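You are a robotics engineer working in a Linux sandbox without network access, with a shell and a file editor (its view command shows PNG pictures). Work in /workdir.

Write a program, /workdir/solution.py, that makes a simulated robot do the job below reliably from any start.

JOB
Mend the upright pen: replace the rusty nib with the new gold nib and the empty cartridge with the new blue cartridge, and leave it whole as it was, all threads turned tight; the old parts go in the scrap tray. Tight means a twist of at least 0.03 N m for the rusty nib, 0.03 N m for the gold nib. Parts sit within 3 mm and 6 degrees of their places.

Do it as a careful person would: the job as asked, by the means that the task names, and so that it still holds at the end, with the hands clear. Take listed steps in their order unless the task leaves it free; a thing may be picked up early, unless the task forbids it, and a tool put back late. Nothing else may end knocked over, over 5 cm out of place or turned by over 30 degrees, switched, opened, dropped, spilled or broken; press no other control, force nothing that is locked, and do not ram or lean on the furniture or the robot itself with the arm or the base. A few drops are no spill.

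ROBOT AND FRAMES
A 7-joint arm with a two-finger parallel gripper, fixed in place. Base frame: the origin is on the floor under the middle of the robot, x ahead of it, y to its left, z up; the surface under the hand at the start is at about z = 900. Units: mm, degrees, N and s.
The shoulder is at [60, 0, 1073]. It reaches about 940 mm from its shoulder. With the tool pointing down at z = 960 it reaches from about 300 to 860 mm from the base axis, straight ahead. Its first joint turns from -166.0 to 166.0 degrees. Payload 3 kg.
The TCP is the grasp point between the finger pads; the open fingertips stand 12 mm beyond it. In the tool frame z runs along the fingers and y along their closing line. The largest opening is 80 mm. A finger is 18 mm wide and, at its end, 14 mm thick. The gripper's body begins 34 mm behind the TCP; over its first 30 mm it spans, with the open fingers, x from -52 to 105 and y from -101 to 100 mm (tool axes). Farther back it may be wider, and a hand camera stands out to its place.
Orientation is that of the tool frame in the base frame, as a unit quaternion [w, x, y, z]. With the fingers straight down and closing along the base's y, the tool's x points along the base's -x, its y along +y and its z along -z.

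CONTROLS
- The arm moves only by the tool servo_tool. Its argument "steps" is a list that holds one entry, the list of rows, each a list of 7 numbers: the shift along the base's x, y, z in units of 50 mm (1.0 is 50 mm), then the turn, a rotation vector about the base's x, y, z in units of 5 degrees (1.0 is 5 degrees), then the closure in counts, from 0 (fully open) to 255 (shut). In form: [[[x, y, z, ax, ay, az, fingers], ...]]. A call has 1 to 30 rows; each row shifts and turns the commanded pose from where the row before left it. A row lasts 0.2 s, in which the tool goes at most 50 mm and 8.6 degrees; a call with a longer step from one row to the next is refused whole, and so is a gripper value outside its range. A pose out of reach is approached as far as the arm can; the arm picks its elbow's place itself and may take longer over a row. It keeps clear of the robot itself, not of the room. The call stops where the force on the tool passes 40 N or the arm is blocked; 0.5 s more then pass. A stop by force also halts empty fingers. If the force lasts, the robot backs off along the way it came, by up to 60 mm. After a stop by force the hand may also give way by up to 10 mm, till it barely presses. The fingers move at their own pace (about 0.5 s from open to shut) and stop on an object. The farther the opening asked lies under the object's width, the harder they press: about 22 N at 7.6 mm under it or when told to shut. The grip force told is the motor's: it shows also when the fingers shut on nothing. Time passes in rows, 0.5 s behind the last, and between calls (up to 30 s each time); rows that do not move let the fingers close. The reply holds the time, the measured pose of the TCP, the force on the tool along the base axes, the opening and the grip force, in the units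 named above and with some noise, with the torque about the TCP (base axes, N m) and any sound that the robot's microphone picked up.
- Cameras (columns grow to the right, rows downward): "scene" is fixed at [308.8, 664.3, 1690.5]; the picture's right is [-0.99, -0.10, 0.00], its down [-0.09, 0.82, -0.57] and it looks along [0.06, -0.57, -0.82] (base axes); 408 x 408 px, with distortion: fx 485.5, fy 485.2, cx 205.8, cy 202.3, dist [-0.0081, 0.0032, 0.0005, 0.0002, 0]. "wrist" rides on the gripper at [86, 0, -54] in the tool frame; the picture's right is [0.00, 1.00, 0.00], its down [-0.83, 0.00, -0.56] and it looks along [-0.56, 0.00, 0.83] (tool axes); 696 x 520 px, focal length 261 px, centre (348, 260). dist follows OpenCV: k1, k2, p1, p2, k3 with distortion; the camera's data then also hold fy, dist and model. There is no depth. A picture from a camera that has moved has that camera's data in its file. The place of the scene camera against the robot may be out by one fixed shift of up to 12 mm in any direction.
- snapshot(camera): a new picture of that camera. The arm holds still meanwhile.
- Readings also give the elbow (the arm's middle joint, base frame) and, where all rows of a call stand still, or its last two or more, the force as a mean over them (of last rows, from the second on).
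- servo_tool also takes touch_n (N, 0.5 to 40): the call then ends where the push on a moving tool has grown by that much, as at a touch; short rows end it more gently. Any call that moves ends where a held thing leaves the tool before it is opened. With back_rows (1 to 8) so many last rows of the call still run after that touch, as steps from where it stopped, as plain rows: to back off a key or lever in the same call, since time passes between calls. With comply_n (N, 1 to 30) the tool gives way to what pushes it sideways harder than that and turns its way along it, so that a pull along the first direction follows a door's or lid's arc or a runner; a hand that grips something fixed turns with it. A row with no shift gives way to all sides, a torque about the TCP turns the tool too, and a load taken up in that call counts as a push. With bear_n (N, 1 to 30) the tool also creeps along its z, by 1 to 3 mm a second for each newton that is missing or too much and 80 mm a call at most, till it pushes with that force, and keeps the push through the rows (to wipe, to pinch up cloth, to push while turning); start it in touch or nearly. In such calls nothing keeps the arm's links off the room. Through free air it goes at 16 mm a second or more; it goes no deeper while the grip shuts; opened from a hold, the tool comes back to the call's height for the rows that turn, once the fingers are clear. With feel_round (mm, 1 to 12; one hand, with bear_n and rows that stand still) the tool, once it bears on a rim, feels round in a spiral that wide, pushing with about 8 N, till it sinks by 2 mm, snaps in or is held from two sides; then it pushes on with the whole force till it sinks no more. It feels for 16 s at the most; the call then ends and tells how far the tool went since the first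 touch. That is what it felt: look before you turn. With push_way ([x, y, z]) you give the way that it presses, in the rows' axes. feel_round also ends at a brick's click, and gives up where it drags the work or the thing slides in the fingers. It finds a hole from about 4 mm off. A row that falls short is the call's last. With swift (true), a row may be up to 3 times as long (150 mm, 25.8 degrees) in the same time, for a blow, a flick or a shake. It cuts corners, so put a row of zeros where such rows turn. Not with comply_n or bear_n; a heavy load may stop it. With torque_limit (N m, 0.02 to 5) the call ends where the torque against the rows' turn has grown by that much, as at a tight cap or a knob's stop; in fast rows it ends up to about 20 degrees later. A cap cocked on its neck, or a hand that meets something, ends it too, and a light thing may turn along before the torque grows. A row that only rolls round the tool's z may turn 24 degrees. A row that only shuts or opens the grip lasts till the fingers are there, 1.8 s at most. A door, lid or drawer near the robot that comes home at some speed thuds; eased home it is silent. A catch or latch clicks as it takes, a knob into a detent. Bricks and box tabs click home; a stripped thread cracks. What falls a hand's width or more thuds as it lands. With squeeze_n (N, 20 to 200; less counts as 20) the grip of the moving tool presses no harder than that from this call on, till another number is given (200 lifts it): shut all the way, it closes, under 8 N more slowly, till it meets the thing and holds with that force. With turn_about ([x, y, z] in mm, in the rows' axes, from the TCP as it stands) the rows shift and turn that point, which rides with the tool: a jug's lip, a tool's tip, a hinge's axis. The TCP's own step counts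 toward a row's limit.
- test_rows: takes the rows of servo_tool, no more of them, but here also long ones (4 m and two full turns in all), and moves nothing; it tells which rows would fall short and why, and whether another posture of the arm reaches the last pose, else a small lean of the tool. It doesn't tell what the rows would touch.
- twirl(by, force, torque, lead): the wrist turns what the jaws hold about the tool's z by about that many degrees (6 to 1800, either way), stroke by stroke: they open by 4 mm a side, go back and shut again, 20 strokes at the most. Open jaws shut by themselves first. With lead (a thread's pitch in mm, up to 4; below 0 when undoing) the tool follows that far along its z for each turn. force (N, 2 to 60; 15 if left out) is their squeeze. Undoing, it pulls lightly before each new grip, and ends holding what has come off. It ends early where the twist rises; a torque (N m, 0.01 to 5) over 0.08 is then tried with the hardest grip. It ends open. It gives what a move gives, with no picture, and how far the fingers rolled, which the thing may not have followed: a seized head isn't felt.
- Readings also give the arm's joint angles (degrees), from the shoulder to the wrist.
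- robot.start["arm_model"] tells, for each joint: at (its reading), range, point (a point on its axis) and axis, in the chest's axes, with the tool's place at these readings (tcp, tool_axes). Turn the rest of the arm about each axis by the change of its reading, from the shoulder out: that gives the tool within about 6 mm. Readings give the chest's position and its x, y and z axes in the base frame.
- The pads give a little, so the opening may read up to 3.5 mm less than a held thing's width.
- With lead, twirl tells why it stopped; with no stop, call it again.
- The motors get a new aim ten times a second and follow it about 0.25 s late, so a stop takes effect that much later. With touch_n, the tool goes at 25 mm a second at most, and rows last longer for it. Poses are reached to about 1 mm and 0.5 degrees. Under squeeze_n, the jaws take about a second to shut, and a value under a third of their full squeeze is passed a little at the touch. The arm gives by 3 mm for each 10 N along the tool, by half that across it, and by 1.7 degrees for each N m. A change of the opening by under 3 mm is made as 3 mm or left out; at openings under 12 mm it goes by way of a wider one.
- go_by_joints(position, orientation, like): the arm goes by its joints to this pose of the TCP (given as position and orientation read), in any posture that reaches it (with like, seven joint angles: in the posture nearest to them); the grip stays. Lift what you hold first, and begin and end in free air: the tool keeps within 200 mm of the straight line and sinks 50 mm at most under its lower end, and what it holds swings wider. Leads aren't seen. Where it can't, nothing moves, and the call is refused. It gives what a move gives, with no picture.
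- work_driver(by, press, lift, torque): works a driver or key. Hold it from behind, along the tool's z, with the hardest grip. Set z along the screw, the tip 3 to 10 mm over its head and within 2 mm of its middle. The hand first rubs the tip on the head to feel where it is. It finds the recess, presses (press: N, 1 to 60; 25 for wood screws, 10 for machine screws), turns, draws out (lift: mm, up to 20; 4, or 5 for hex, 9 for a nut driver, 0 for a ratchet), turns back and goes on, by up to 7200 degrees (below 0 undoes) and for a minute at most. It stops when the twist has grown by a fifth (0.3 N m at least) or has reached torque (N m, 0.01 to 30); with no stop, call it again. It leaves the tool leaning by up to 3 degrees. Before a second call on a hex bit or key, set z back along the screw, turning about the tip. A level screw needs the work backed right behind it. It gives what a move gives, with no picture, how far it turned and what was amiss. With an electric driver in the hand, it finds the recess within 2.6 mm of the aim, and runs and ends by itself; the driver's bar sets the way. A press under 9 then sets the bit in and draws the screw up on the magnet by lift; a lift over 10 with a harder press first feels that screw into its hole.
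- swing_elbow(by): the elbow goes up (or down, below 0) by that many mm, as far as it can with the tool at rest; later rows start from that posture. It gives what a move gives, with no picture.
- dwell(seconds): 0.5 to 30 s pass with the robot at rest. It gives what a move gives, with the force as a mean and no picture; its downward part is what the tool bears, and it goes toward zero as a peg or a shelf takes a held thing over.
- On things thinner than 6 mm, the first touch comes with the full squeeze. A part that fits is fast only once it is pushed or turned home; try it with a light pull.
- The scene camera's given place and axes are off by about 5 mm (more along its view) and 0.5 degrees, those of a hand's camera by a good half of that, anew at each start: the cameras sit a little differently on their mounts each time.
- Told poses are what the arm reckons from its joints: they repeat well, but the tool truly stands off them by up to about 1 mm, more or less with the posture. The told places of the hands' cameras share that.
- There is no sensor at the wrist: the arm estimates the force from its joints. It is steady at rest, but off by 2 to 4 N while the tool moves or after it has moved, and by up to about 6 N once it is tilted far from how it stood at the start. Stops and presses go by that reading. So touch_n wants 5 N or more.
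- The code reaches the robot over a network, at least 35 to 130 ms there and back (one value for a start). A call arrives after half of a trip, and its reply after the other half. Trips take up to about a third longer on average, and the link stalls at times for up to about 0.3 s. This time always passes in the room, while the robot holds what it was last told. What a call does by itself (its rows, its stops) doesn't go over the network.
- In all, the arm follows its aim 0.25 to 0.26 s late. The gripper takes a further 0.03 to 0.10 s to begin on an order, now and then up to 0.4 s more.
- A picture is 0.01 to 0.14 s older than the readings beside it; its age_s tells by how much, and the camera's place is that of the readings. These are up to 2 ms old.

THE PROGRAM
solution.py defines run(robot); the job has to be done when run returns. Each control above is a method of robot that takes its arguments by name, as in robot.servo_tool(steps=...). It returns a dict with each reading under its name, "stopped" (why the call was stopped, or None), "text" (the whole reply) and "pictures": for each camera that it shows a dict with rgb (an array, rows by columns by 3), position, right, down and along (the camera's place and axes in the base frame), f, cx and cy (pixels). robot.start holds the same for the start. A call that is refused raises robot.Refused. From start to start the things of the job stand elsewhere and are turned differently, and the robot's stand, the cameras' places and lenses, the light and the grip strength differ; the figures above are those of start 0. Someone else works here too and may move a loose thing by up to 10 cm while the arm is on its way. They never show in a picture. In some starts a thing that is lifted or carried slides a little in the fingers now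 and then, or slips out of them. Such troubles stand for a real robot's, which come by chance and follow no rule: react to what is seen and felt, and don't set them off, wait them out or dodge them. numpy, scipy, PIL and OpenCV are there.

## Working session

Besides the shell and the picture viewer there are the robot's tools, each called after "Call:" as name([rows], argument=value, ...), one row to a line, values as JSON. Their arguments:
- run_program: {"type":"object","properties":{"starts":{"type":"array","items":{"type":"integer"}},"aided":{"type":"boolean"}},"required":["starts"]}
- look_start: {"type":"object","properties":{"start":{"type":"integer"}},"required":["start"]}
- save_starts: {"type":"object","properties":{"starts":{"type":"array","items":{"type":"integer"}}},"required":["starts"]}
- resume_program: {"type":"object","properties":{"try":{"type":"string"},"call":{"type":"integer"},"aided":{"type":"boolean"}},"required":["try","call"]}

Start 0 reads:
t: 0.0
position: [559.4, 13.9, 1184.6]
orientation: [0.001, 0.0, 1.0, 0.002]
wrist_force: [0.0, 0.0, 0.0]
wrist_torque: [0.0, 0.0, 0.0]
width: 79.9
grip_force: 0.1
joint angles: [0.4, -11.4, 1.1, 114.6, 0.4, 76.6, 1.3]
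elbow: [77.9, 2.0, 1398.8]
chest position: [-0.1, 0.1, 1073.0]
chest axes: [[1.0, 0.0, 0.0], [0.0, 1.0, 0.0], [0.0, 0.0, 1.0]]
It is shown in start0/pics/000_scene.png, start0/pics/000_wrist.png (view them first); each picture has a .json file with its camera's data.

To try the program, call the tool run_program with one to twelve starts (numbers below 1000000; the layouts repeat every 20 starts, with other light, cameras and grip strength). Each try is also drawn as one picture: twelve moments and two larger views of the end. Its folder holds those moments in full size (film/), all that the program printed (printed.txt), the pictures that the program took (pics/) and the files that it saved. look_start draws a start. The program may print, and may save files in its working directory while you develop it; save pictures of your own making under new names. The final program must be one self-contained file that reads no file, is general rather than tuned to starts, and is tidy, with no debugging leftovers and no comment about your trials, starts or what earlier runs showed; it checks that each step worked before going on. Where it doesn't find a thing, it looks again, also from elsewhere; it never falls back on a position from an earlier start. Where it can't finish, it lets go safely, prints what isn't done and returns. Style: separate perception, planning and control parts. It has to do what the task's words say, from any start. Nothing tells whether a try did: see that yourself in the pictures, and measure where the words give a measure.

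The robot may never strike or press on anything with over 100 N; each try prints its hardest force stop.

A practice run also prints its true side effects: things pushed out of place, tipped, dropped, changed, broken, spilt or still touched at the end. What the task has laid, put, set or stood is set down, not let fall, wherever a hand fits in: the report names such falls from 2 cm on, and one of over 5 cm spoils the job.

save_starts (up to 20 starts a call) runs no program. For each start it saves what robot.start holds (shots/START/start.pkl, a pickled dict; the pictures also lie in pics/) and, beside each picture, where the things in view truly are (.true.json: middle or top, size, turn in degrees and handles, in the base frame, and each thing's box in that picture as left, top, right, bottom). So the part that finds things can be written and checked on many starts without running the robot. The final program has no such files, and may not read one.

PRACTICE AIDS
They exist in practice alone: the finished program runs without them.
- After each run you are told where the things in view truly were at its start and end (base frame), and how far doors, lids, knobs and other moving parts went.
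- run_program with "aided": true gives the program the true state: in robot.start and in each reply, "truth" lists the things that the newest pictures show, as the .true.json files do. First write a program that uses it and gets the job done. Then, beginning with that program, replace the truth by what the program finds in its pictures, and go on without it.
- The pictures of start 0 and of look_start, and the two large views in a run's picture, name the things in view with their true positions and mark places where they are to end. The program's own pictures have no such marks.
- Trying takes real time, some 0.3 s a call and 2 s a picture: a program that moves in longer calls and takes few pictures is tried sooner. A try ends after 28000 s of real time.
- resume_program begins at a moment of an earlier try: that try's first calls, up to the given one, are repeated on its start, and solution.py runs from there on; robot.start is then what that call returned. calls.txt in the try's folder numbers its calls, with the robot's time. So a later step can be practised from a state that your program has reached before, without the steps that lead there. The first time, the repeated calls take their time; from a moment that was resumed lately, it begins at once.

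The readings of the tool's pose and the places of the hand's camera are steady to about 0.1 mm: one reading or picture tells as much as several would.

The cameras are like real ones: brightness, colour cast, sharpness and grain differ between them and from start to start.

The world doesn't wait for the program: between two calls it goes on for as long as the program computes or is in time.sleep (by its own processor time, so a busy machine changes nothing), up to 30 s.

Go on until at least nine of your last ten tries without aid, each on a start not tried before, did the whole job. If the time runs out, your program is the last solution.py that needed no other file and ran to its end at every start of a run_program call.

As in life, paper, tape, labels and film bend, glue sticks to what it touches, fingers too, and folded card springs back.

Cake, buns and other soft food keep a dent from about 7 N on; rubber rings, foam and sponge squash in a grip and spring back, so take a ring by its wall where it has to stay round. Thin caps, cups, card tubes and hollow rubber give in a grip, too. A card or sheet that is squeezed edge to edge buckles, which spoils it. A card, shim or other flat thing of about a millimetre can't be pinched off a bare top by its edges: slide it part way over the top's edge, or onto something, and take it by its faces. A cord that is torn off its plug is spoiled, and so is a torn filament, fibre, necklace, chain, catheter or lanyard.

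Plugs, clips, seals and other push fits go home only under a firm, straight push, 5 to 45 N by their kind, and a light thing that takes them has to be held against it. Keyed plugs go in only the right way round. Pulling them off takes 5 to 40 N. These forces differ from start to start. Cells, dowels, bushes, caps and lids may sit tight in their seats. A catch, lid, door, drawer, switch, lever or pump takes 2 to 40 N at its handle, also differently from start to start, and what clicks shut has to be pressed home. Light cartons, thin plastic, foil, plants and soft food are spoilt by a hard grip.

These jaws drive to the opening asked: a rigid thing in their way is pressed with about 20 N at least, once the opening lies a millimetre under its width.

```bash
cd /workdir; ls -laR . | head -50; cat start0/pics/*.json; nproc; free -g; python3 -c "import sys, cv2, numpy, scipy; print(sys.version, cv2.__version__, numpy.__version__, scipy.__version__)"
```

```text
.:
total 16
drwxr-xr-x  4 agent agent 4096 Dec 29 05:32 .
drwxr-xr-x 22 root  root  4096 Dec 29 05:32 ..
drwxr-xr-x  2 agent agent 4096 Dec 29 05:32 pics
drwxr-xr-x  3 agent agent 4096 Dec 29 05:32 start0

./pics:
total 8
drwxr-xr-x 2 agent agent 4096 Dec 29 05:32 .
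drwxr-xr-x 4 agent agent 4096 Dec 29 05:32 ..

./start0:
total 12
drwxr-xr-x 3 agent agent 4096 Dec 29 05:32 .
drwxr-xr-x 4 agent agent 4096 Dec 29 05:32 ..
drwxr-xr-x 2 agent agent 4096 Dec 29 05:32 pics

./start0/pics:
total 728
drwxr-xr-x 2 agent agent   4096 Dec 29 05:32 .
drwxr-xr-x 3 agent agent   4096 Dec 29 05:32 ..
-rw-r--r-- 1 agent agent    274 Jan  1  1970 000_scene.json
-rw-r--r-- 1 agent agent 206677 Jan  1  1970 000_scene.png
-rw-r--r-- 1 agent agent    191 Jan  1  1970 000_wrist.json
-rw-r--r-- 1 agent agent 517887 Jan  1  1970 000_wrist.png
{"position": [308.8, 664.3, 1690.5], "right": [-0.9945, -0.1048, 0.0], "down": [-0.0862, 0.8181, -0.5686], "along": [0.0596, -0.5655, -0.8226], "f": 485.5, "cx": 205.8, "cy": 202.3, "fy": 485.2, "dist": [-0.0081, 0.0032, 0.0005, 0.0002, 0], "model": "radial", "age_s": 0.09}{"position": [472.7, 14.2, 1238.6], "right": [-0.0008, 1.0, 0.0039], "down": [0.8264, -0.0016, 0.563], "along": [0.563, 0.0037, -0.8264], "f": 260.7, "cx": 348.0, "cy": 260.0, "age_s": 0.024}2
               total        used        free      shared  buff/cache   available
Mem:               3           0           3           0           0           3
Swap:              0           0           0
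3.13.15 (main, Aug  5 2026, 12:25:43) [GCC 15.3.0] 4.12.0 2.3.5 1.16.1
```

View /workdir/start0/pics/000_scene.png

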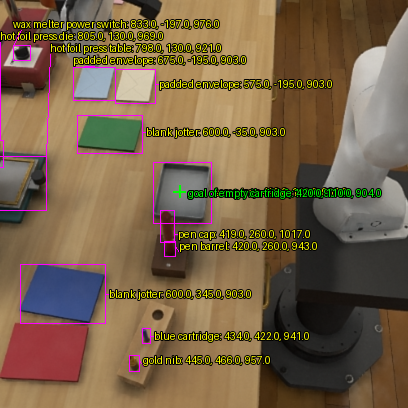

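View /workdir/start0/pics/000_wrist.png

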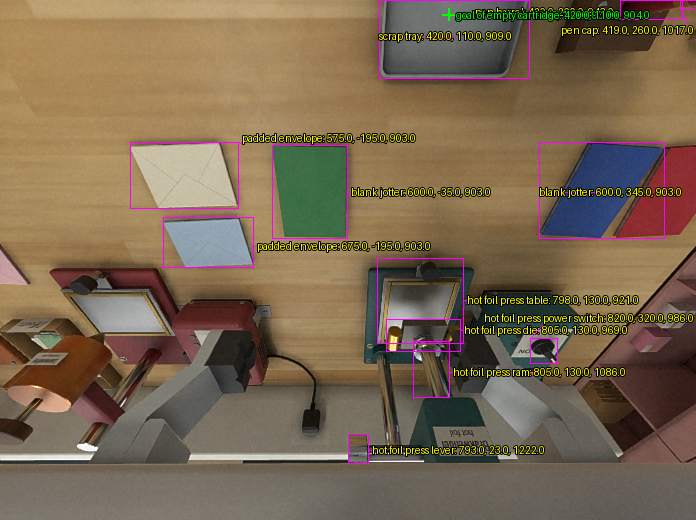

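Call:
save_starts(starts=[0,1,2,3,4,5,6,7,8,9,10,11,12,13,14,15,16,17,18,19])

```text
shots/0: start.pkl, pics/000_scene.true.json, pics/000_wrist.true.json
shots/1: start.pkl, pics/000_scene.true.json, pics/000_wrist.true.json
shots/2: start.pkl, pics/000_scene.true.json, pics/000_wrist.true.json
shots/3: start.pkl, pics/000_scene.true.json, pics/000_wrist.true.json
shots/4: start.pkl, pics/000_scene.true.json, pics/000_wrist.true.json
shots/5: start.pkl, pics/000_scene.true.json, pics/000_wrist.true.json
shots/6: start.pkl, pics/000_scene.true.json, pics/000_wrist.true.json
shots/7: start.pkl, pics/000_scene.true.json, pics/000_wrist.true.json
shots/8: start.pkl, pics/000_scene.true.json, pics/000_wrist.true.json
shots/9: start.pkl, pics/000_scene.true.json, pics/000_wrist.true.json
shots/10: start.pkl, pics/000_scene.true.json, pics/000_wrist.true.json
shots/11: start.pkl, pics/000_scene.true.json, pics/000_wrist.true.json
shots/12: start.pkl, pics/000_scene.true.json, pics/000_wrist.true.json
shots/13: start.pkl, pics/000_scene.true.json, pics/000_wrist.true.json
shots/14: start.pkl, pics/000_scene.true.json, pics/000_wrist.true.json
shots/15: start.pkl, pics/000_scene.true.json, pics/000_wrist.true.json
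shots/16: start.pkl, pics/000_scene.true.json, pics/000_wrist.true.json
shots/17: start.pkl, pics/000_scene.true.json, pics/000_wrist.true.json
shots/18: start.pkl, pics/000_scene.true.json, pics/000_wrist.true.json
shots/19: start.pkl, pics/000_scene.true.json, pics/000_wrist.true.json
```

```bash
cd /workdir; ls -R shots/0; cat shots/0/pics/000_scene.true.json; echo; cat shots/0/pics/000_wrist.true.json; echo; python3 -c "
import pickle
d=pickle.load(open('shots/0/start.pkl','rb'))
for k,v in d.items():
    if k=='pictures':
        for c,p in v.items():
            print(c,{a:(b if a!='rgb' else b.shape) for a,b in p.items()})
    else: print(k,':',v)
"
```

```text
shots/0:
pics
start.pkl

shots/0/pics:
000_scene.json
000_scene.png
000_scene.true.json
000_wrist.json
000_wrist.png
000_wrist.true.json
{"time_s": 0.0, "things": [{"name": "blue cartridge", "centre": [434.0, 422.0, 941.0], "size": [7.0, 7.0, 72.0], "yaw": -104.0, "tilt": 0, "foot_top_z": [905.0, 977.0], "box": [142, 328, 150, 343]}, {"name": "gold nib", "centre": [445.0, 466.0, 957.0], "size": [13.0, 13.0, 65.0], "yaw": -104.0, "tilt": 0, "foot_top_z": [925.0, 990.0], "box": [129, 355, 139, 371]}, {"name": "pen cap", "centre": [419.0, 260.0, 1017.0], "size": [17.0, 20.0, 74.0], "yaw": -90.0, "tilt": 0, "foot_top_z": [980.0, 1054.0], "box": [160, 210, 174, 242]}, {"name": "scrap tray", "top": [420.0, 110.0, 904.0], "size": [122.0, 92.0], "yaw": -90.0}, {"name": "hot foil press lever", "centre": [793.0, 23.0, 1222.0], "handles": [[777.0, 23.0, 1266.0]], "moves": "turns", "axis": [0.0, -1.0, 0.0], "pivot": [830.0, 23.0, 1120.0], "now": -0.0, "shut_open": [0.0, 65.0]}, {"name": "blank jotter", "centre": [600.0, -35.0, 903.0], "size": [90.0, 125.0, 7.0], "yaw": -91.0, "tilt": 0, "foot_top_z": [900.0, 907.0],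 "box": [77, 115, 142, 153]}, {"name": "hot foil press ram", "centre": [805.0, 130.0, 1086.0], "moves": "slides", "axis": [0.0, 0.0, -1.0], "now": -0.0, "shut_open": [0.0, 36.0]}, {"name": "scrap tray", "centre": [420.0, 110.0, 909.0], "size": [130.0, 100.0, 18.0], "yaw": -90.0, "tilt": 0, "foot_top_z": [900.0, 918.0], "box": [153, 162, 211, 223]}, {"name": "hot foil press die", "centre": [805.0, 130.0, 969.0], "moves": "slides", "axis": [0.0, 0.0, 1.0], "now": -0.0, "shut_open": [0.0, 18.0], "box": [-2, 140, 3, 167]}, {"name": "padded envelope", "centre": [575.0, -195.0, 903.0], "size": [110.0, 80.0, 6.0], "yaw": -88.0, "tilt": 0, "foot_top_z": [900.0, 906.0], "box": [115, 69, 155, 103]}, {"name": "padded envelope", "centre": [675.0, -195.0, 903.0], "size": [110.0, 80.0, 6.0], "yaw": -87.0, "tilt": 0, "foot_top_z": [900.0, 906.0], "box": [73, 67, 115, 100]}, {"name": "hot foil press table", "centre": [798.0, 130.0, 921.0], "handles": [[699.0, 130.0, 944.0]], "moves": "slides", "axis": [-1.0, 0.0, 0.0], "now": 0.0, "shut_open": [0.0, 130.0], "box": [-2, 156, 46, 210]}, {"name": "pen barrel", "centre": [420.0, 260.0, 943.0], "size": [15.0, 15.0, 74.0], "yaw": -90.0, "tilt": 0, "foot_top_z": [906.0, 980.0], "box": [164, 241, 175, 256]}, {"name": "wax melter power switch", "centre": [833.0, -197.0, 976.0], "handles": [[833.0, -197.0, 983.0]], "moves": "turns", "axis": [0.0, 0.0, -1.0], "pivot": [833.0, -197.0, 965.0], "now": -45.0, "shut_open": [-45.0, 45.0], "box": [13, 45, 30, 60]}, {"name": "blank jotter", "centre": [600.0, 345.0, 903.0], "size": [90.0, 125.0, 7.0], "yaw": -94.0, "tilt": 0, "foot_top_z": [900.0, 907.0], "box": [20, 264, 105, 323]}, {"name": "hot foil press power switch", "centre": [820.0, 320.0, 986.0], "handles": [[820.0, 320.0, 993.0]], "moves": "turns",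 "axis": [0.0, 0.0, -1.0], "pivot": [820.0, 320.0, 975.0], "now": -45.0, "shut_open": [-45.0, 45.0]}]}
{"time_s": 0.0, "things": [{"name": "blue cartridge", "centre": [434.0, 422.0, 941.0], "size": [7.0, 7.0, 72.0], "yaw": -104.0, "tilt": 0, "foot_top_z": [905.0, 977.0]}, {"name": "gold nib", "centre": [445.0, 466.0, 957.0], "size": [13.0, 13.0, 65.0], "yaw": -104.0, "tilt": 0, "foot_top_z": [925.0, 990.0]}, {"name": "pen cap", "centre": [419.0, 260.0, 1017.0], "size": [17.0, 20.0, 74.0], "yaw": -90.0, "tilt": 0, "foot_top_z": [980.0, 1054.0], "box": [680, 0, 696, 8]}, {"name": "scrap tray", "top": [420.0, 110.0, 904.0], "size": [122.0, 92.0], "yaw": -90.0}, {"name": "hot foil press lever", "centre": [793.0, 23.0, 1222.0], "handles": [[777.0, 23.0, 1266.0]], "moves": "turns", "axis": [0.0, -1.0, 0.0], "pivot": [830.0, 23.0, 1120.0], "now": -0.0, "shut_open": [0.0, 65.0], "box": [348, 434, 368, 463]}, {"name": "blank jotter", "centre": [600.0, -35.0, 903.0], "size": [90.0, 125.0, 7.0], "yaw": -91.0, "tilt": 0, "foot_top_z": [900.0, 907.0], "box": [272, 145, 347, 238]}, {"name": "hot foil press ram", "centre": [805.0, 130.0, 1086.0], "moves": "slides", "axis": [0.0, 0.0, -1.0], "now": -0.0, "shut_open": [0.0, 36.0], "box": [413, 341, 449, 397]}, {"name": "scrap tray", "centre": [420.0, 110.0, 909.0], "size": [130.0, 100.0, 18.0], "yaw": -90.0, "tilt": 0, "foot_top_z": [900.0, 918.0], "box": [379, 0, 529, 78]}, {"name": "hot foil press die", "centre": [805.0, 130.0, 969.0], "moves": "slides", "axis": [0.0, 0.0, 1.0], "now": -0.0, "shut_open": [0.0, 18.0], "box": [386, 319, 460, 351]}, {"name": "padded envelope", "centre": [575.0, -195.0, 903.0], "size": [110.0, 80.0, 6.0], "yaw": -88.0, "tilt": 0, "foot_top_z": [900.0, 906.0], "box": [130, 142, 238, 208]}, {"name": "padded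 envelope", "centre": [675.0, -195.0, 903.0], "size": [110.0, 80.0, 6.0], "yaw": -87.0, "tilt": 0, "foot_top_z": [900.0, 906.0], "box": [163, 217, 253, 267]}, {"name": "hot foil press table", "centre": [798.0, 130.0, 921.0], "handles": [[699.0, 130.0, 944.0]], "moves": "slides", "axis": [-1.0, 0.0, 0.0], "now": 0.0, "shut_open": [0.0, 130.0], "box": [377, 258, 463, 343]}, {"name": "pen barrel", "centre": [420.0, 260.0, 943.0], "size": [15.0, 15.0, 74.0], "yaw": -90.0, "tilt": 0, "foot_top_z": [906.0, 980.0], "box": [620, 0, 682, 19]}, {"name": "wax melter power switch", "centre": [833.0, -197.0, 976.0], "handles": [[833.0, -197.0, 983.0]], "moves": "turns", "axis": [0.0, 0.0, -1.0], "pivot": [833.0, -197.0, 965.0], "now": -45.0, "shut_open": [-45.0, 45.0]}, {"name": "blank jotter", "centre": [600.0, 345.0, 903.0], "size": [90.0, 125.0, 7.0], "yaw": -94.0, "tilt": 0, "foot_top_z": [900.0, 907.0], "box": [539, 142, 664, 238]}, {"name": "hot foil press power switch", "centre": [820.0, 320.0, 986.0], "handles": [[820.0, 320.0, 993.0]], "moves": "turns", "axis": [0.0, 0.0, -1.0], "pivot": [820.0, 320.0, 975.0], "now": -45.0, "shut_open": [-45.0, 45.0], "box": [530, 338, 557, 363]}]}
stopped : None
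text : t: 0.0
position: [559.4, 13.9, 1184.6]
orientation: [0.001, 0.0, 1.0, 0.002]
wrist_force: [0.0, 0.0, 0.0]
wrist_torque: [0.0, 0.0, 0.0]
width: 79.9
grip_force: 0.1
joint angles: [0.4, -11.4, 1.1, 114.6, 0.4, 76.6, 1.3]
elbow: [77.9, 2.0, 1398.8]
chest position: [-0.1, 0.1, 1073.0]
chest axes: [[1.0, 0.0, 0.0], [0.0, 1.0, 0.0], [0.0, 0.0, 1.0]]
t : 0.0
position : [559.4, 13.9, 1184.6]
orientation : [0.001, 0.0, 1.0, 0.002]
wrist_force : [0.0, 0.0, 0.0]
wrist_torque : [0.0, 0.0, 0.0]
width : 79.9
grip_force : 0.1
joint angles : [0.4, -11.4, 1.1, 114.6, 0.4, 76.6, 1.3]
elbow : [77.9, 2.0, 1398.8]
chest position : [-0.1, 0.1, 1073.0]
chest axes : [[1.0, 0.0, 0.0], [0.0, 1.0, 0.0], [0.0, 0.0, 1.0]]
scene {'position': array([ 308.8,  664.3, 1690.5]), 'right': array([-0.9945, -0.1048,  0.    ]), 'down': array([-0.0862,  0.8181, -0.5686]), 'along': array([ 0.0596, -0.5655, -0.8226]), 'f': 485.5, 'cx': 205.8, 'cy': 202.3, 'fy': 485.2, 'dist': array([-0.0081,  0.0032,  0.0005,  0.0002,  0.    ]), 'model': 'radial', 'age_s': 0.09, 'rgb': (408, 408, 3)}
wrist {'position': array([ 472.7,   14.2, 1238.6]), 'right': array([-8.0e-04,  1.0e+00,  3.9e-03]), 'down': array([ 0.8264, -0.0016,  0.563 ]), 'along': array([ 0.563 ,  0.0037, -0.8264]), 'f': 260.7, 'cx': 348.0, 'cy': 260.0, 'age_s': 0.024, 'rgb': (520, 696, 3)}
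arm_model : {'at': [0.36, -11.39, 1.06, 114.63, 0.42, 76.64, 1.29], 'range': [[-164.0, 164.0], [-99.0, 99.0], [-164.0, 164.0], [6.0, 174.0], [-164.0, 164.0], [-33.0, 179.0], [-209.0, 119.0]], 'point': [[60.0, 0.0, 0.0], [60.0, 0.0, 0.0], [-2.4, -0.4, 309.8], [78.5, 1.6, 326.1], [471.0, 11.3, 318.4], [471.0, 11.3, 318.4], [559.2, 13.6, 211.5]], 'axis': [[0.0, 0.0, 1.0], [-0.0063, 1.0, 0.0], [-0.1974, -0.0012, 0.9803], [-0.0245, 0.9997, -0.0037], [0.9731, 0.023, -0.2292], [-0.0228, 0.9997, 0.0035], [0.0018, 0.0036, -1.0]], 'slides': [False, False, False, False, False, False, False], 'tcp': [559.4, 14.0, 111.5], 'tool_axes': [[-1.0, -0.0004, -0.0018], [-0.0004, 1.0, 0.0036], [0.0018, 0.0036, -1.0]]}
```

```bash
cd /workdir; python3 -c "
import json,pickle,numpy as np
from PIL import Image
for s in range(20):
    d=pickle.load(open(f'shots/{s}/start.pkl','rb'))
    t=json.load(open(f'shots/{s}/pics/000_scene.true.json'))['things']
    print('==',s,d['position'],d['orientation'],d['chest position'],d['joint angles'])
    p=d['pictures']['scene'];print('  scene',p['position'],p['along'],p['f'],p['rgb'].shape, '| wrist',d['pictures']['wrist']['f'],d['pictures']['wrist']['rgb'].shape, d['pictures']['wrist'].get('dist'))
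    for x in t:
        if any(k in x['name'] for k in ['pen','nib','cartr','scrap']) and 'centre' in x: print('   ',x['name'],x['centre'],x.get('size'),x.get('yaw'),x.get('foot_top_z'),x.get('box'))
ims=[pickle.load(open(f'shots/{s}/start.pkl','rb'))['pictures']['scene']['rgb'] for s in range(20)]
for k in range(2):
    W=Image.new('RGB',(4*440,3*440))
    for i,im in enumerate(ims[k*12:k*12+12]): W.paste(Image.fromarray(im),(i%4*440,i//4*440))
    W.save(f'/tmp/m{k}.png')
"
```

```text
== 0 [559.4, 13.9, 1184.6] [0.001, 0.0, 1.0, 0.002] [-0.1, 0.1, 1073.0] [0.4, -11.4, 1.1, 114.6, 0.4, 76.6, 1.3]
  scene [ 308.8  664.3 1690.5] [ 0.0596 -0.5655 -0.8226] 485.5 (408, 408, 3) | wrist 260.7 (520, 696, 3) None
    blue cartridge [434.0, 422.0, 941.0] [7.0, 7.0, 72.0] -104.0 [905.0, 977.0] [142, 328, 150, 343]
    gold nib [445.0, 466.0, 957.0] [13.0, 13.0, 65.0] -104.0 [925.0, 990.0] [129, 355, 139, 371]
    pen cap [419.0, 260.0, 1017.0] [17.0, 20.0, 74.0] -90.0 [980.0, 1054.0] [160, 210, 174, 242]
    scrap tray [420.0, 110.0, 909.0] [130.0, 100.0, 18.0] -90.0 [900.0, 918.0] [153, 162, 211, 223]
    pen barrel [420.0, 260.0, 943.0] [15.0, 15.0, 74.0] -90.0 [906.0, 980.0] [164, 241, 175, 256]
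== 1 [440.7, -22.1, 1257.7] [0.0, 0.0, 1.0, 0.0] [-0.0, 0.1, 1073.1] [-0.7, -30.9, -1.9, 121.5, -1.0, 89.4, -2.3]
  scene [ 876.6  214.3 1638.7] [-0.6872  0.0272 -0.7259] 365.3 (408, 408, 3) | wrist 260.7 (520, 696, 3) None
    blue cartridge [373.0, 480.0, 941.0] [7.0, 7.0, 72.0] -84.0 [905.0, 977.0] [304, 239, 312, 254]
    gold nib [368.0, 525.0, 957.0] [13.0, 13.0, 65.0] -84.0 [925.0, 990.0] [321, 234, 331, 252]
    pen cap [419.0, 360.0, 1017.0] [17.0, 20.0, 74.0] -90.0 [980.0, 1054.0] [257, 234, 269, 261]
    scrap tray [420.0, 210.0, 909.0] [130.0, 100.0, 18.0] -90.0 [900.0, 918.0] [162, 257, 222, 300]
== 2 [377.0, 137.2, 1247.4] [0.0, 0.0, 1.0, 0.0] [-0.2, 0.1, 1073.2] [16.8, -37.7, 4.5, 127.8, 2.7, 89.8, 20.4]
  scene [ 195.4  796.6 1592.4] [ 0.1043 -0.6886 -0.7176] 472.7 (408, 408, 3) | wrist 260.7 (520, 696, 3) None
    blue cartridge [327.0, 478.0, 941.0] [7.0, 7.0, 72.0] -92.0 [905.0, 977.0] [148, 321, 155, 341]
    gold nib [328.0, 523.0, 957.0] [13.0, 13.0, 65.0] -92.0 [925.0, 990.0] [138, 348, 149, 371]
    pen cap [369.0, 310.0, 1017.0] [17.0, 20.0, 74.0] -90.0 [980.0, 1054.0] [138, 196, 153, 233]
    scrap tray [370.0, 160.0, 909.0] [130.0, 100.0, 18.0] -90.0 [900.0, 918.0] [136, 168, 197, 224]
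    pen barrel [370.0, 310.0, 943.0] [15.0, 15.0, 74.0] -90.0 [906.0, 980.0] [143, 231, 155, 251]
== 3 [446.3, 192.1, 1217.8] [0.0, 0.0, 1.0, 0.0] [-0.0, -0.1, 1073.0] [23.2, -23.2, 2.7, 121.1, 1.0, 82.1, 25.5]
  scene [ 248.3 -234.5 1619.8] [ 0.0853  0.6788 -0.7294] 529.9 (408, 408, 3) | wrist 260.7 (520, 696, 3) None
    blue cartridge [387.0, 383.0, 941.0] [7.0, 7.0, 72.0] -74.0 [905.0, 977.0] [237, 185, 242, 207]
    gold nib [375.0, 426.0, 957.0] [13.0, 13.0, 65.0] -74.0 [925.0, 990.0] [225, 164, 232, 191]
    pen cap [369.0, 260.0, 1017.0] [17.0, 20.0, 74.0] -90.0 [980.0, 1054.0] [236, 207, 251, 247]
    pen barrel [370.0, 260.0, 943.0] [15.0, 15.0, 74.0] -90.0 [906.0, 980.0] [237, 245, 247, 267]
    scrap tray [392.0, 163.0, 909.0] [130.0, 100.0, 18.0] -175.0 [900.0, 918.0] [217, 284, 318, 361]
== 4 [438.0, 184.5, 1213.4] [0.0, -0.002, 1.0, 0.0] [-0.0, -0.2, 1072.8] [22.8, -25.1, 2.6, 123.3, 1.1, 81.8, 24.8]
  scene [ 878.2   98.6 1661.7] [-0.5872  0.1817 -0.7888] 420.1 (408, 408, 3) | wrist 260.7 (520, 696, 3) None
    blue cartridge [477.0, 454.0, 941.0] [7.0, 7.0, 72.0] -65.0 [905.0, 977.0] [311, 216, 319, 232]
    gold nib [458.0, 495.0, 957.0] [13.0, 13.0, 65.0] -65.0 [925.0, 990.0] [323, 202, 333, 221]
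    pen cap [519.0, 260.0, 1017.0] [17.0, 20.0, 74.0] -90.0 [980.0, 1054.0] [228, 236, 239, 264]
    pen barrel [520.0, 260.0, 943.0] [15.0, 15.0, 74.0] -90.0 [906.0, 980.0] [227, 262, 236, 277]
    scrap tray [520.0, 110.0, 909.0] [130.0, 100.0, 18.0] -90.0 [900.0, 918.0] [118, 267, 196, 334]
== 5 [334.5, 298.7, 1246.7] [0.0, -0.002, 1.0, 0.0] [-0.0, -0.1, 1073.1] [42.4, -27.1, 3.8, 120.1, 1.7, 87.0, 45.6]
  scene [ 706.8 -284.5 1563.5] [-0.4937  0.5322 -0.6878] 460.1 (408, 408, 3) | wrist 260.7 (520, 696, 3) None
    blue cartridge [341.0, 334.0, 941.0] [7.0, 7.0, 72.0] -90.0 [905.0, 977.0] [282, 171, 287, 192]
    gold nib [342.0, 379.0, 957.0] [13.0, 13.0, 65.0] -90.0 [925.0, 990.0] [293, 158, 301, 182]
    pen cap [469.0, 210.0, 1017.0] [17.0, 20.0, 74.0] -90.0 [980.0, 1054.0] [299, 205, 316, 242]
    pen barrel [470.0, 210.0, 943.0] [15.0, 15.0, 74.0] -90.0 [906.0, 980.0] [296, 240, 308, 262]
    scrap tray [470.0, 60.0, 909.0] [130.0, 100.0, 18.0] -90.0 [900.0, 918.0] [197, 276, 293, 365]
== 6 [459.8, -83.9, 1243.6] [0.0, 0.001, 1.0, 0.0] [0.0, 0.1, 1072.8] [-8.9, -26.7, -2.2, 120.2, -1.0, 86.4, -10.8]
  scene [ -72.1  578.1 1540.9] [ 0.5491 -0.6094 -0.5719] 498.6 (408, 408, 3) | wrist 260.7 (520, 696, 3) None
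    blue cartridge [393.0, 298.0, 941.0] [7.0, 7.0, 72.0] -90.0 [905.0, 977.0] [102, 304, 110, 328]
    gold nib [392.0, 343.0, 957.0] [13.0, 13.0, 65.0] -90.0 [925.0, 990.0] [76, 317, 88, 346]
    pen cap [419.0, 160.0, 1017.0] [17.0, 20.0, 74.0] -90.0 [980.0, 1054.0] [150, 215, 163, 255]
    scrap tray [420.0, 10.0, 909.0] [130.0, 100.0, 18.0] -90.0 [900.0, 918.0] [175, 215, 253, 272]
    pen barrel [420.0, 160.0, 943.0] [15.0, 15.0, 74.0] -90.0 [906.0, 980.0] [153, 254, 163, 276]
== 7 [-173.7, 371.6, 1238.6] [0.0, 0.0, 1.0, -0.001] [0.0, 0.0, 1072.9] [52.8, -39.4, 48.8, 114.7, 28.6, 93.3, 96.0]
  scene [  78.7 1015.6 1488.5] [-0.0191 -0.8193 -0.5731] 462.0 (408, 408, 3) | wrist 260.7 (520, 696, 3) None
    blue cartridge [60.0, 584.0, 941.0] [7.0, 7.0, 72.0] -43.0 [905.0, 977.0] [213, 325, 219, 351]
    gold nib [27.0, 615.0, 957.0] [13.0, 13.0, 65.0] -43.0 [925.0, 990.0] [236, 338, 246, 371]
    pen cap [183.0, 480.0, 1017.0] [17.0, 20.0, 74.0] -45.0 [980.0, 1054.0] [124, 236, 140, 278]
== 8 [380.0, 316.1, 1291.6] [-0.001, 0.0, 1.0, 0.0] [0.1, -0.1, 1073.0] [40.9, -17.8, 3.0, 105.2, 1.0, 92.6, 43.8]
  scene [-482.   325.  1498.8] [ 0.8594  0.1357 -0.493 ] 541.9 (408, 408, 3) | wrist 260.7 (520, 696, 3) None
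    blue cartridge [56.0, 557.0, 941.0] [7.0, 7.0, 72.0] -43.0 [905.0, 977.0] [102, 319, 111, 348]
    gold nib [23.0, 587.0, 957.0] [13.0, 13.0, 65.0] -43.0 [925.0, 990.0] [72, 328, 84, 363]
    pen cap [183.0, 551.0, 1017.0] [17.0, 20.0, 74.0] -45.0 [980.0, 1054.0] [124, 223, 139, 268]
    scrap tray [290.0, 445.0, 909.0] [130.0, 100.0, 18.0] -45.0 [900.0, 918.0] [165, 241, 253, 298]
== 9 [-135.5, 348.3, 1208.6] [0.0, 0.0, 1.0, 0.0] [0.0, 0.0, 1073.2] [51.0, -49.5, 45.8, 124.8, 33.1, 93.7, 87.2]
  scene [ 489.3  746.3 1621. ] [-0.499  -0.4711 -0.7274] 494.7 (408, 408, 3) | wrist 260.7 (520, 696, 3) None
    blue cartridge [43.0, 549.0, 941.0] [7.0, 7.0, 72.0] -16.0 [905.0, 977.0] [303, 263, 312, 284]
    gold nib [0.0, 561.0, 957.0] [13.0, 13.0, 65.0] -16.0 [925.0, 990.0] [323, 248, 334, 272]
    pen cap [183.0, 480.0, 1017.0] [17.0, 20.0, 74.0] -45.0 [980.0, 1054.0] [214, 261, 227, 298]
    pen barrel [184.0, 481.0, 943.0] [15.0, 15.0, 74.0] -45.0 [906.0, 980.0] [215, 296, 225, 315]
== 10 [215.8, 436.9, 1247.7] [-0.001, 0.0, 1.0, 0.0] [0.0, 0.1, 1072.9] [67.8, -16.8, 2.1, 110.8, 0.7, 86.1, 69.8]
  scene [ 572.3 -155.9 1635.9] [-0.3881  0.5189 -0.7617] 438.7 (408, 408, 3) | wrist 260.7 (520, 696, 3) None
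    blue cartridge [337.0, 473.0, 941.0] [7.0, 7.0, 72.0] -119.0 [905.0, 977.0] [291, 170, 298, 188]
    gold nib [359.0, 513.0, 957.0] [13.0, 13.0, 65.0] -119.0 [925.0, 990.0] [308, 159, 316, 182]
    pen cap [419.0, 310.0, 1017.0] [17.0, 20.0, 74.0] -90.0 [980.0, 1054.0] [288, 213, 304, 245]
    pen barrel [420.0, 310.0, 943.0] [15.0, 15.0, 74.0] -90.0 [906.0, 980.0] [285, 242, 296, 260]
== 11 [535.1, -69.3, 1255.8] [0.0, 0.0, 1.0, 0.0] [-0.1, 0.0, 1073.0] [-5.5, -13.8, -2.4, 106.7, -0.6, 87.2, -7.8]
  scene [ 319.   744.1 1675.3] [ 0.0871 -0.6643 -0.7424] 415.1 (408, 408, 3) | wrist 260.7 (520, 696, 3) None
    blue cartridge [439.0, 445.0, 941.0] [7.0, 7.0, 72.0] -79.0 [905.0, 977.0] [165, 331, 171, 346]
    gold nib [431.0, 489.0, 957.0] [13.0, 13.0, 65.0] -79.0 [925.0, 990.0] [164, 355, 172, 372]
    pen cap [519.0, 310.0, 1017.0] [17.0, 20.0, 74.0] -90.0 [980.0, 1054.0] [129, 237, 143, 266]
    scrap tray [520.0, 160.0, 909.0] [130.0, 100.0, 18.0] -90.0 [900.0, 918.0] [131, 201, 183, 251]
== 12 [320.6, 322.7, 1261.6] [0.0, 0.0, 1.0, 0.0] [-0.2, 0.1, 1072.8] [45.9, -25.1, 3.9, 116.3, 1.7, 88.8, 49.5]
  scene [-151.4  941.1 1536. ] [ 0.3829 -0.6713 -0.6347] 449.7 (408, 408, 3) | wrist 260.7 (520, 696, 3) None
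    blue cartridge [113.0, 657.0, 941.0] [7.0, 7.0, 72.0] -44.0 [905.0, 977.0] [142, 335, 150, 358]
    gold nib [80.0, 688.0, 957.0] [13.0, 13.0, 65.0] -44.0 [925.0, 990.0] [146, 360, 157, 387]
    pen cap [148.0, 515.0, 1017.0] [17.0, 20.0, 74.0] -45.0 [980.0, 1054.0] [169, 227, 183, 266]
    scrap tray [255.0, 410.0, 909.0] [130.0, 100.0, 18.0] -45.0 [900.0, 918.0] [133, 206, 194, 263]
    pen barrel [148.0, 516.0, 943.0] [15.0, 15.0, 74.0] -45.0 [906.0, 980.0] [172, 264, 182, 286]
== 13 [518.0, -35.9, 1196.4] [-0.001, 0.0, 1.0, 0.0] [-0.1, -0.1, 1073.1] [-2.6, -18.3, -1.6, 119.7, -0.5, 78.7, -4.0]
  scene [-124.   610.4 1957.1] [ 0.3708 -0.4979 -0.784 ] 545.4 (408, 408, 3) | wrist 260.7 (520, 696, 3) None
    blue cartridge [271.0, 224.0, 941.0] [7.0, 7.0, 72.0] -87.0 [905.0, 977.0] [153, 293, 158, 308]
    gold nib [268.0, 269.0, 957.0] [13.0, 13.0, 65.0] -87.0 [925.0, 990.0] [138, 309, 146, 325]
    pen cap [369.0, 210.0, 1017.0] [17.0, 20.0, 74.0] -90.0 [980.0, 1054.0] [115, 241, 127, 267]
    scrap tray [370.0, 60.0, 909.0] [130.0, 100.0, 18.0] -90.0 [900.0, 918.0] [136, 208, 202, 267]
    pen barrel [370.0, 210.0, 943.0] [15.0, 15.0, 74.0] -90.0 [906.0, 980.0] [120, 265, 128, 280]
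== 14 [-102.1, 431.2, 1230.8] [0.0, 0.001, 1.0, 0.0] [0.1, -0.1, 1073.0] [84.0, -19.4, 22.1, 114.2, 7.3, 84.0, 104.3]
  scene [ 592.1  785.2 1556.2] [-0.5593 -0.5085 -0.6547] 513.1 (408, 408, 3) | wrist 260.7 (520, 696, 3) None
    blue cartridge [106.0, 493.0, 941.0] [7.0, 7.0, 72.0] -72.0 [905.0, 977.0] [269, 246, 276, 270]
    gold nib [91.0, 536.0, 957.0] [13.0, 13.0, 65.0] -72.0 [925.0, 990.0] [294, 250, 304, 279]
    pen cap [218.0, 515.0, 1017.0] [17.0, 20.0, 74.0] -45.0 [980.0, 1054.0] [233, 259, 248, 302]
    pen barrel [219.0, 516.0, 943.0] [15.0, 15.0, 74.0] -45.0 [906.0, 980.0] [233, 299, 244, 323]
== 15 [296.1, 474.5, 1187.3] [0.0, 0.0, 1.0, 0.001] [0.0, 0.0, 1072.8] [62.5, -6.0, 1.0, 108.3, 0.1, 77.6, 63.4]
  scene [-244.1  553.5 1697.6] [ 0.5591 -0.1828 -0.8087] 461.9 (408, 408, 3) | wrist 260.7 (520, 696, 3) None
    blue cartridge [105.0, 603.0, 941.0] [7.0, 7.0, 72.0] -73.0 [905.0, 977.0] [111, 300, 119, 315]
    gold nib [92.0, 646.0, 957.0] [13.0, 13.0, 65.0] -73.0 [925.0, 990.0] [85, 314, 97, 330]
    pen cap [218.0, 445.0, 1017.0] [17.0, 20.0, 74.0] -45.0 [980.0, 1054.0] [176, 196, 187, 226]
    pen barrel [219.0, 445.0, 943.0] [15.0, 15.0, 74.0] -45.0 [906.0, 980.0] [178, 224, 187, 240]
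    scrap tray [325.0, 339.0, 909.0] [130.0, 100.0, 18.0] -45.0 [900.0, 918.0] [184, 159, 249, 220]
== 16 [85.8, 449.8, 1239.9] [0.0, 0.0, 1.0, 0.0] [-0.1, -0.1, 1072.9] [66.6, -20.4, 16.5, 114.4, 5.7, 85.2, 81.6]
  scene [ 334.6 -310.9 1609.8] [-0.1344  0.7179 -0.6831] 495.1 (408, 408, 3) | wrist 260.7 (520, 696, 3) None
    blue cartridge [281.0, 330.0, 941.0] [7.0, 7.0, 72.0] -77.0 [905.0, 977.0] [237, 214, 242, 234]
    gold nib [270.0, 374.0, 957.0] [13.0, 13.0, 65.0] -77.0 [925.0, 990.0] [233, 194, 241, 218]
    pen cap [369.0, 310.0, 1017.0] [17.0, 20.0, 74.0] -90.0 [980.0, 1054.0] [284, 194, 299, 232]
    pen barrel [370.0, 310.0, 943.0] [15.0, 15.0, 74.0] -90.0 [906.0, 980.0] [282, 230, 293, 251]
== 17 [439.1, 54.8, 1203.4] [0.0, 0.0, 1.0, 0.0] [0.1, 0.1, 1072.9] [2.1, -32.1, 4.7, 130.3, 2.5, 81.7, 5.7]
  scene [ -35.8  677.2 1536.6] [ 0.472 -0.646 -0.6  ] 544.4 (408, 408, 3) | wrist 260.7 (520, 696, 3) None
    blue cartridge [350.0, 369.0, 941.0] [7.0, 7.0, 72.0] -98.0 [905.0, 977.0] [104, 322, 113, 350]
    gold nib [356.0, 414.0, 957.0] [13.0, 13.0, 65.0] -98.0 [925.0, 990.0] [75, 338, 88, 371]
    pen cap [419.0, 210.0, 1017.0] [17.0, 20.0, 74.0] -90.0 [980.0, 1054.0] [137, 198, 151, 241]
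    scrap tray [420.0, 60.0, 909.0] [130.0, 100.0, 18.0] -90.0 [900.0, 918.0] [160, 195, 243, 256]
    pen barrel [420.0, 210.0, 943.0] [15.0, 15.0, 74.0] -90.0 [906.0, 980.0] [141, 240, 152, 265]
== 18 [253.7, 460.3, 1257.7] [0.0, 0.0, 1.0, 0.0] [-0.0, 0.0, 1072.9] [64.0, -10.4, 2.8, 102.8, 0.5, 87.6, 66.8]
  scene [1040.7  -15.9 1850.2] [-0.6632  0.2492 -0.7058] 545.4 (408, 408, 3) | wrist 260.7 (520, 696, 3) None
    blue cartridge [383.0, 484.0, 941.0] [7.0, 7.0, 72.0] -86.0 [905.0, 977.0] [308, 226, 314, 243]
    gold nib [380.0, 529.0, 957.0] [13.0, 13.0, 65.0] -86.0 [925.0, 990.0] [325, 217, 333, 237]
    pen cap [369.0, 310.0, 1017.0] [17.0, 20.0, 74.0] -90.0 [980.0, 1054.0] [232, 217, 242, 246]
    pen barrel [370.0, 310.0, 943.0] [15.0, 15.0, 74.0] -90.0 [906.0, 980.0] [232, 245, 239, 261]
== 19 [475.4, 2.6, 1287.6] [0.0, 0.001, 1.0, 0.0] [-0.0, -0.1, 1073.0] [0.1, -23.9, 0.2, 111.4, 0.1, 92.5, 0.4]
  scene [ 458.4  730.8 1721.7] [-0.1931 -0.5399 -0.8192] 467.6 (408, 408, 3) | wrist 260.7 (520, 696, 3) None
    blue cartridge [387.0, 485.0, 941.0] [7.0, 7.0, 72.0] -93.0 [905.0, 977.0] [199, 332, 204, 346]
    gold nib [389.0, 530.0, 957.0] [13.0, 13.0, 65.0] -93.0 [925.0, 990.0] [205, 358, 213, 373]
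    pen cap [369.0, 310.0, 1017.0] [17.0, 20.0, 74.0] -90.0 [980.0, 1054.0] [172, 218, 184, 246]
    scrap tray [370.0, 160.0, 909.0] [130.0, 100.0, 18.0] -90.0 [900.0, 918.0] [128, 172, 190, 234]
```

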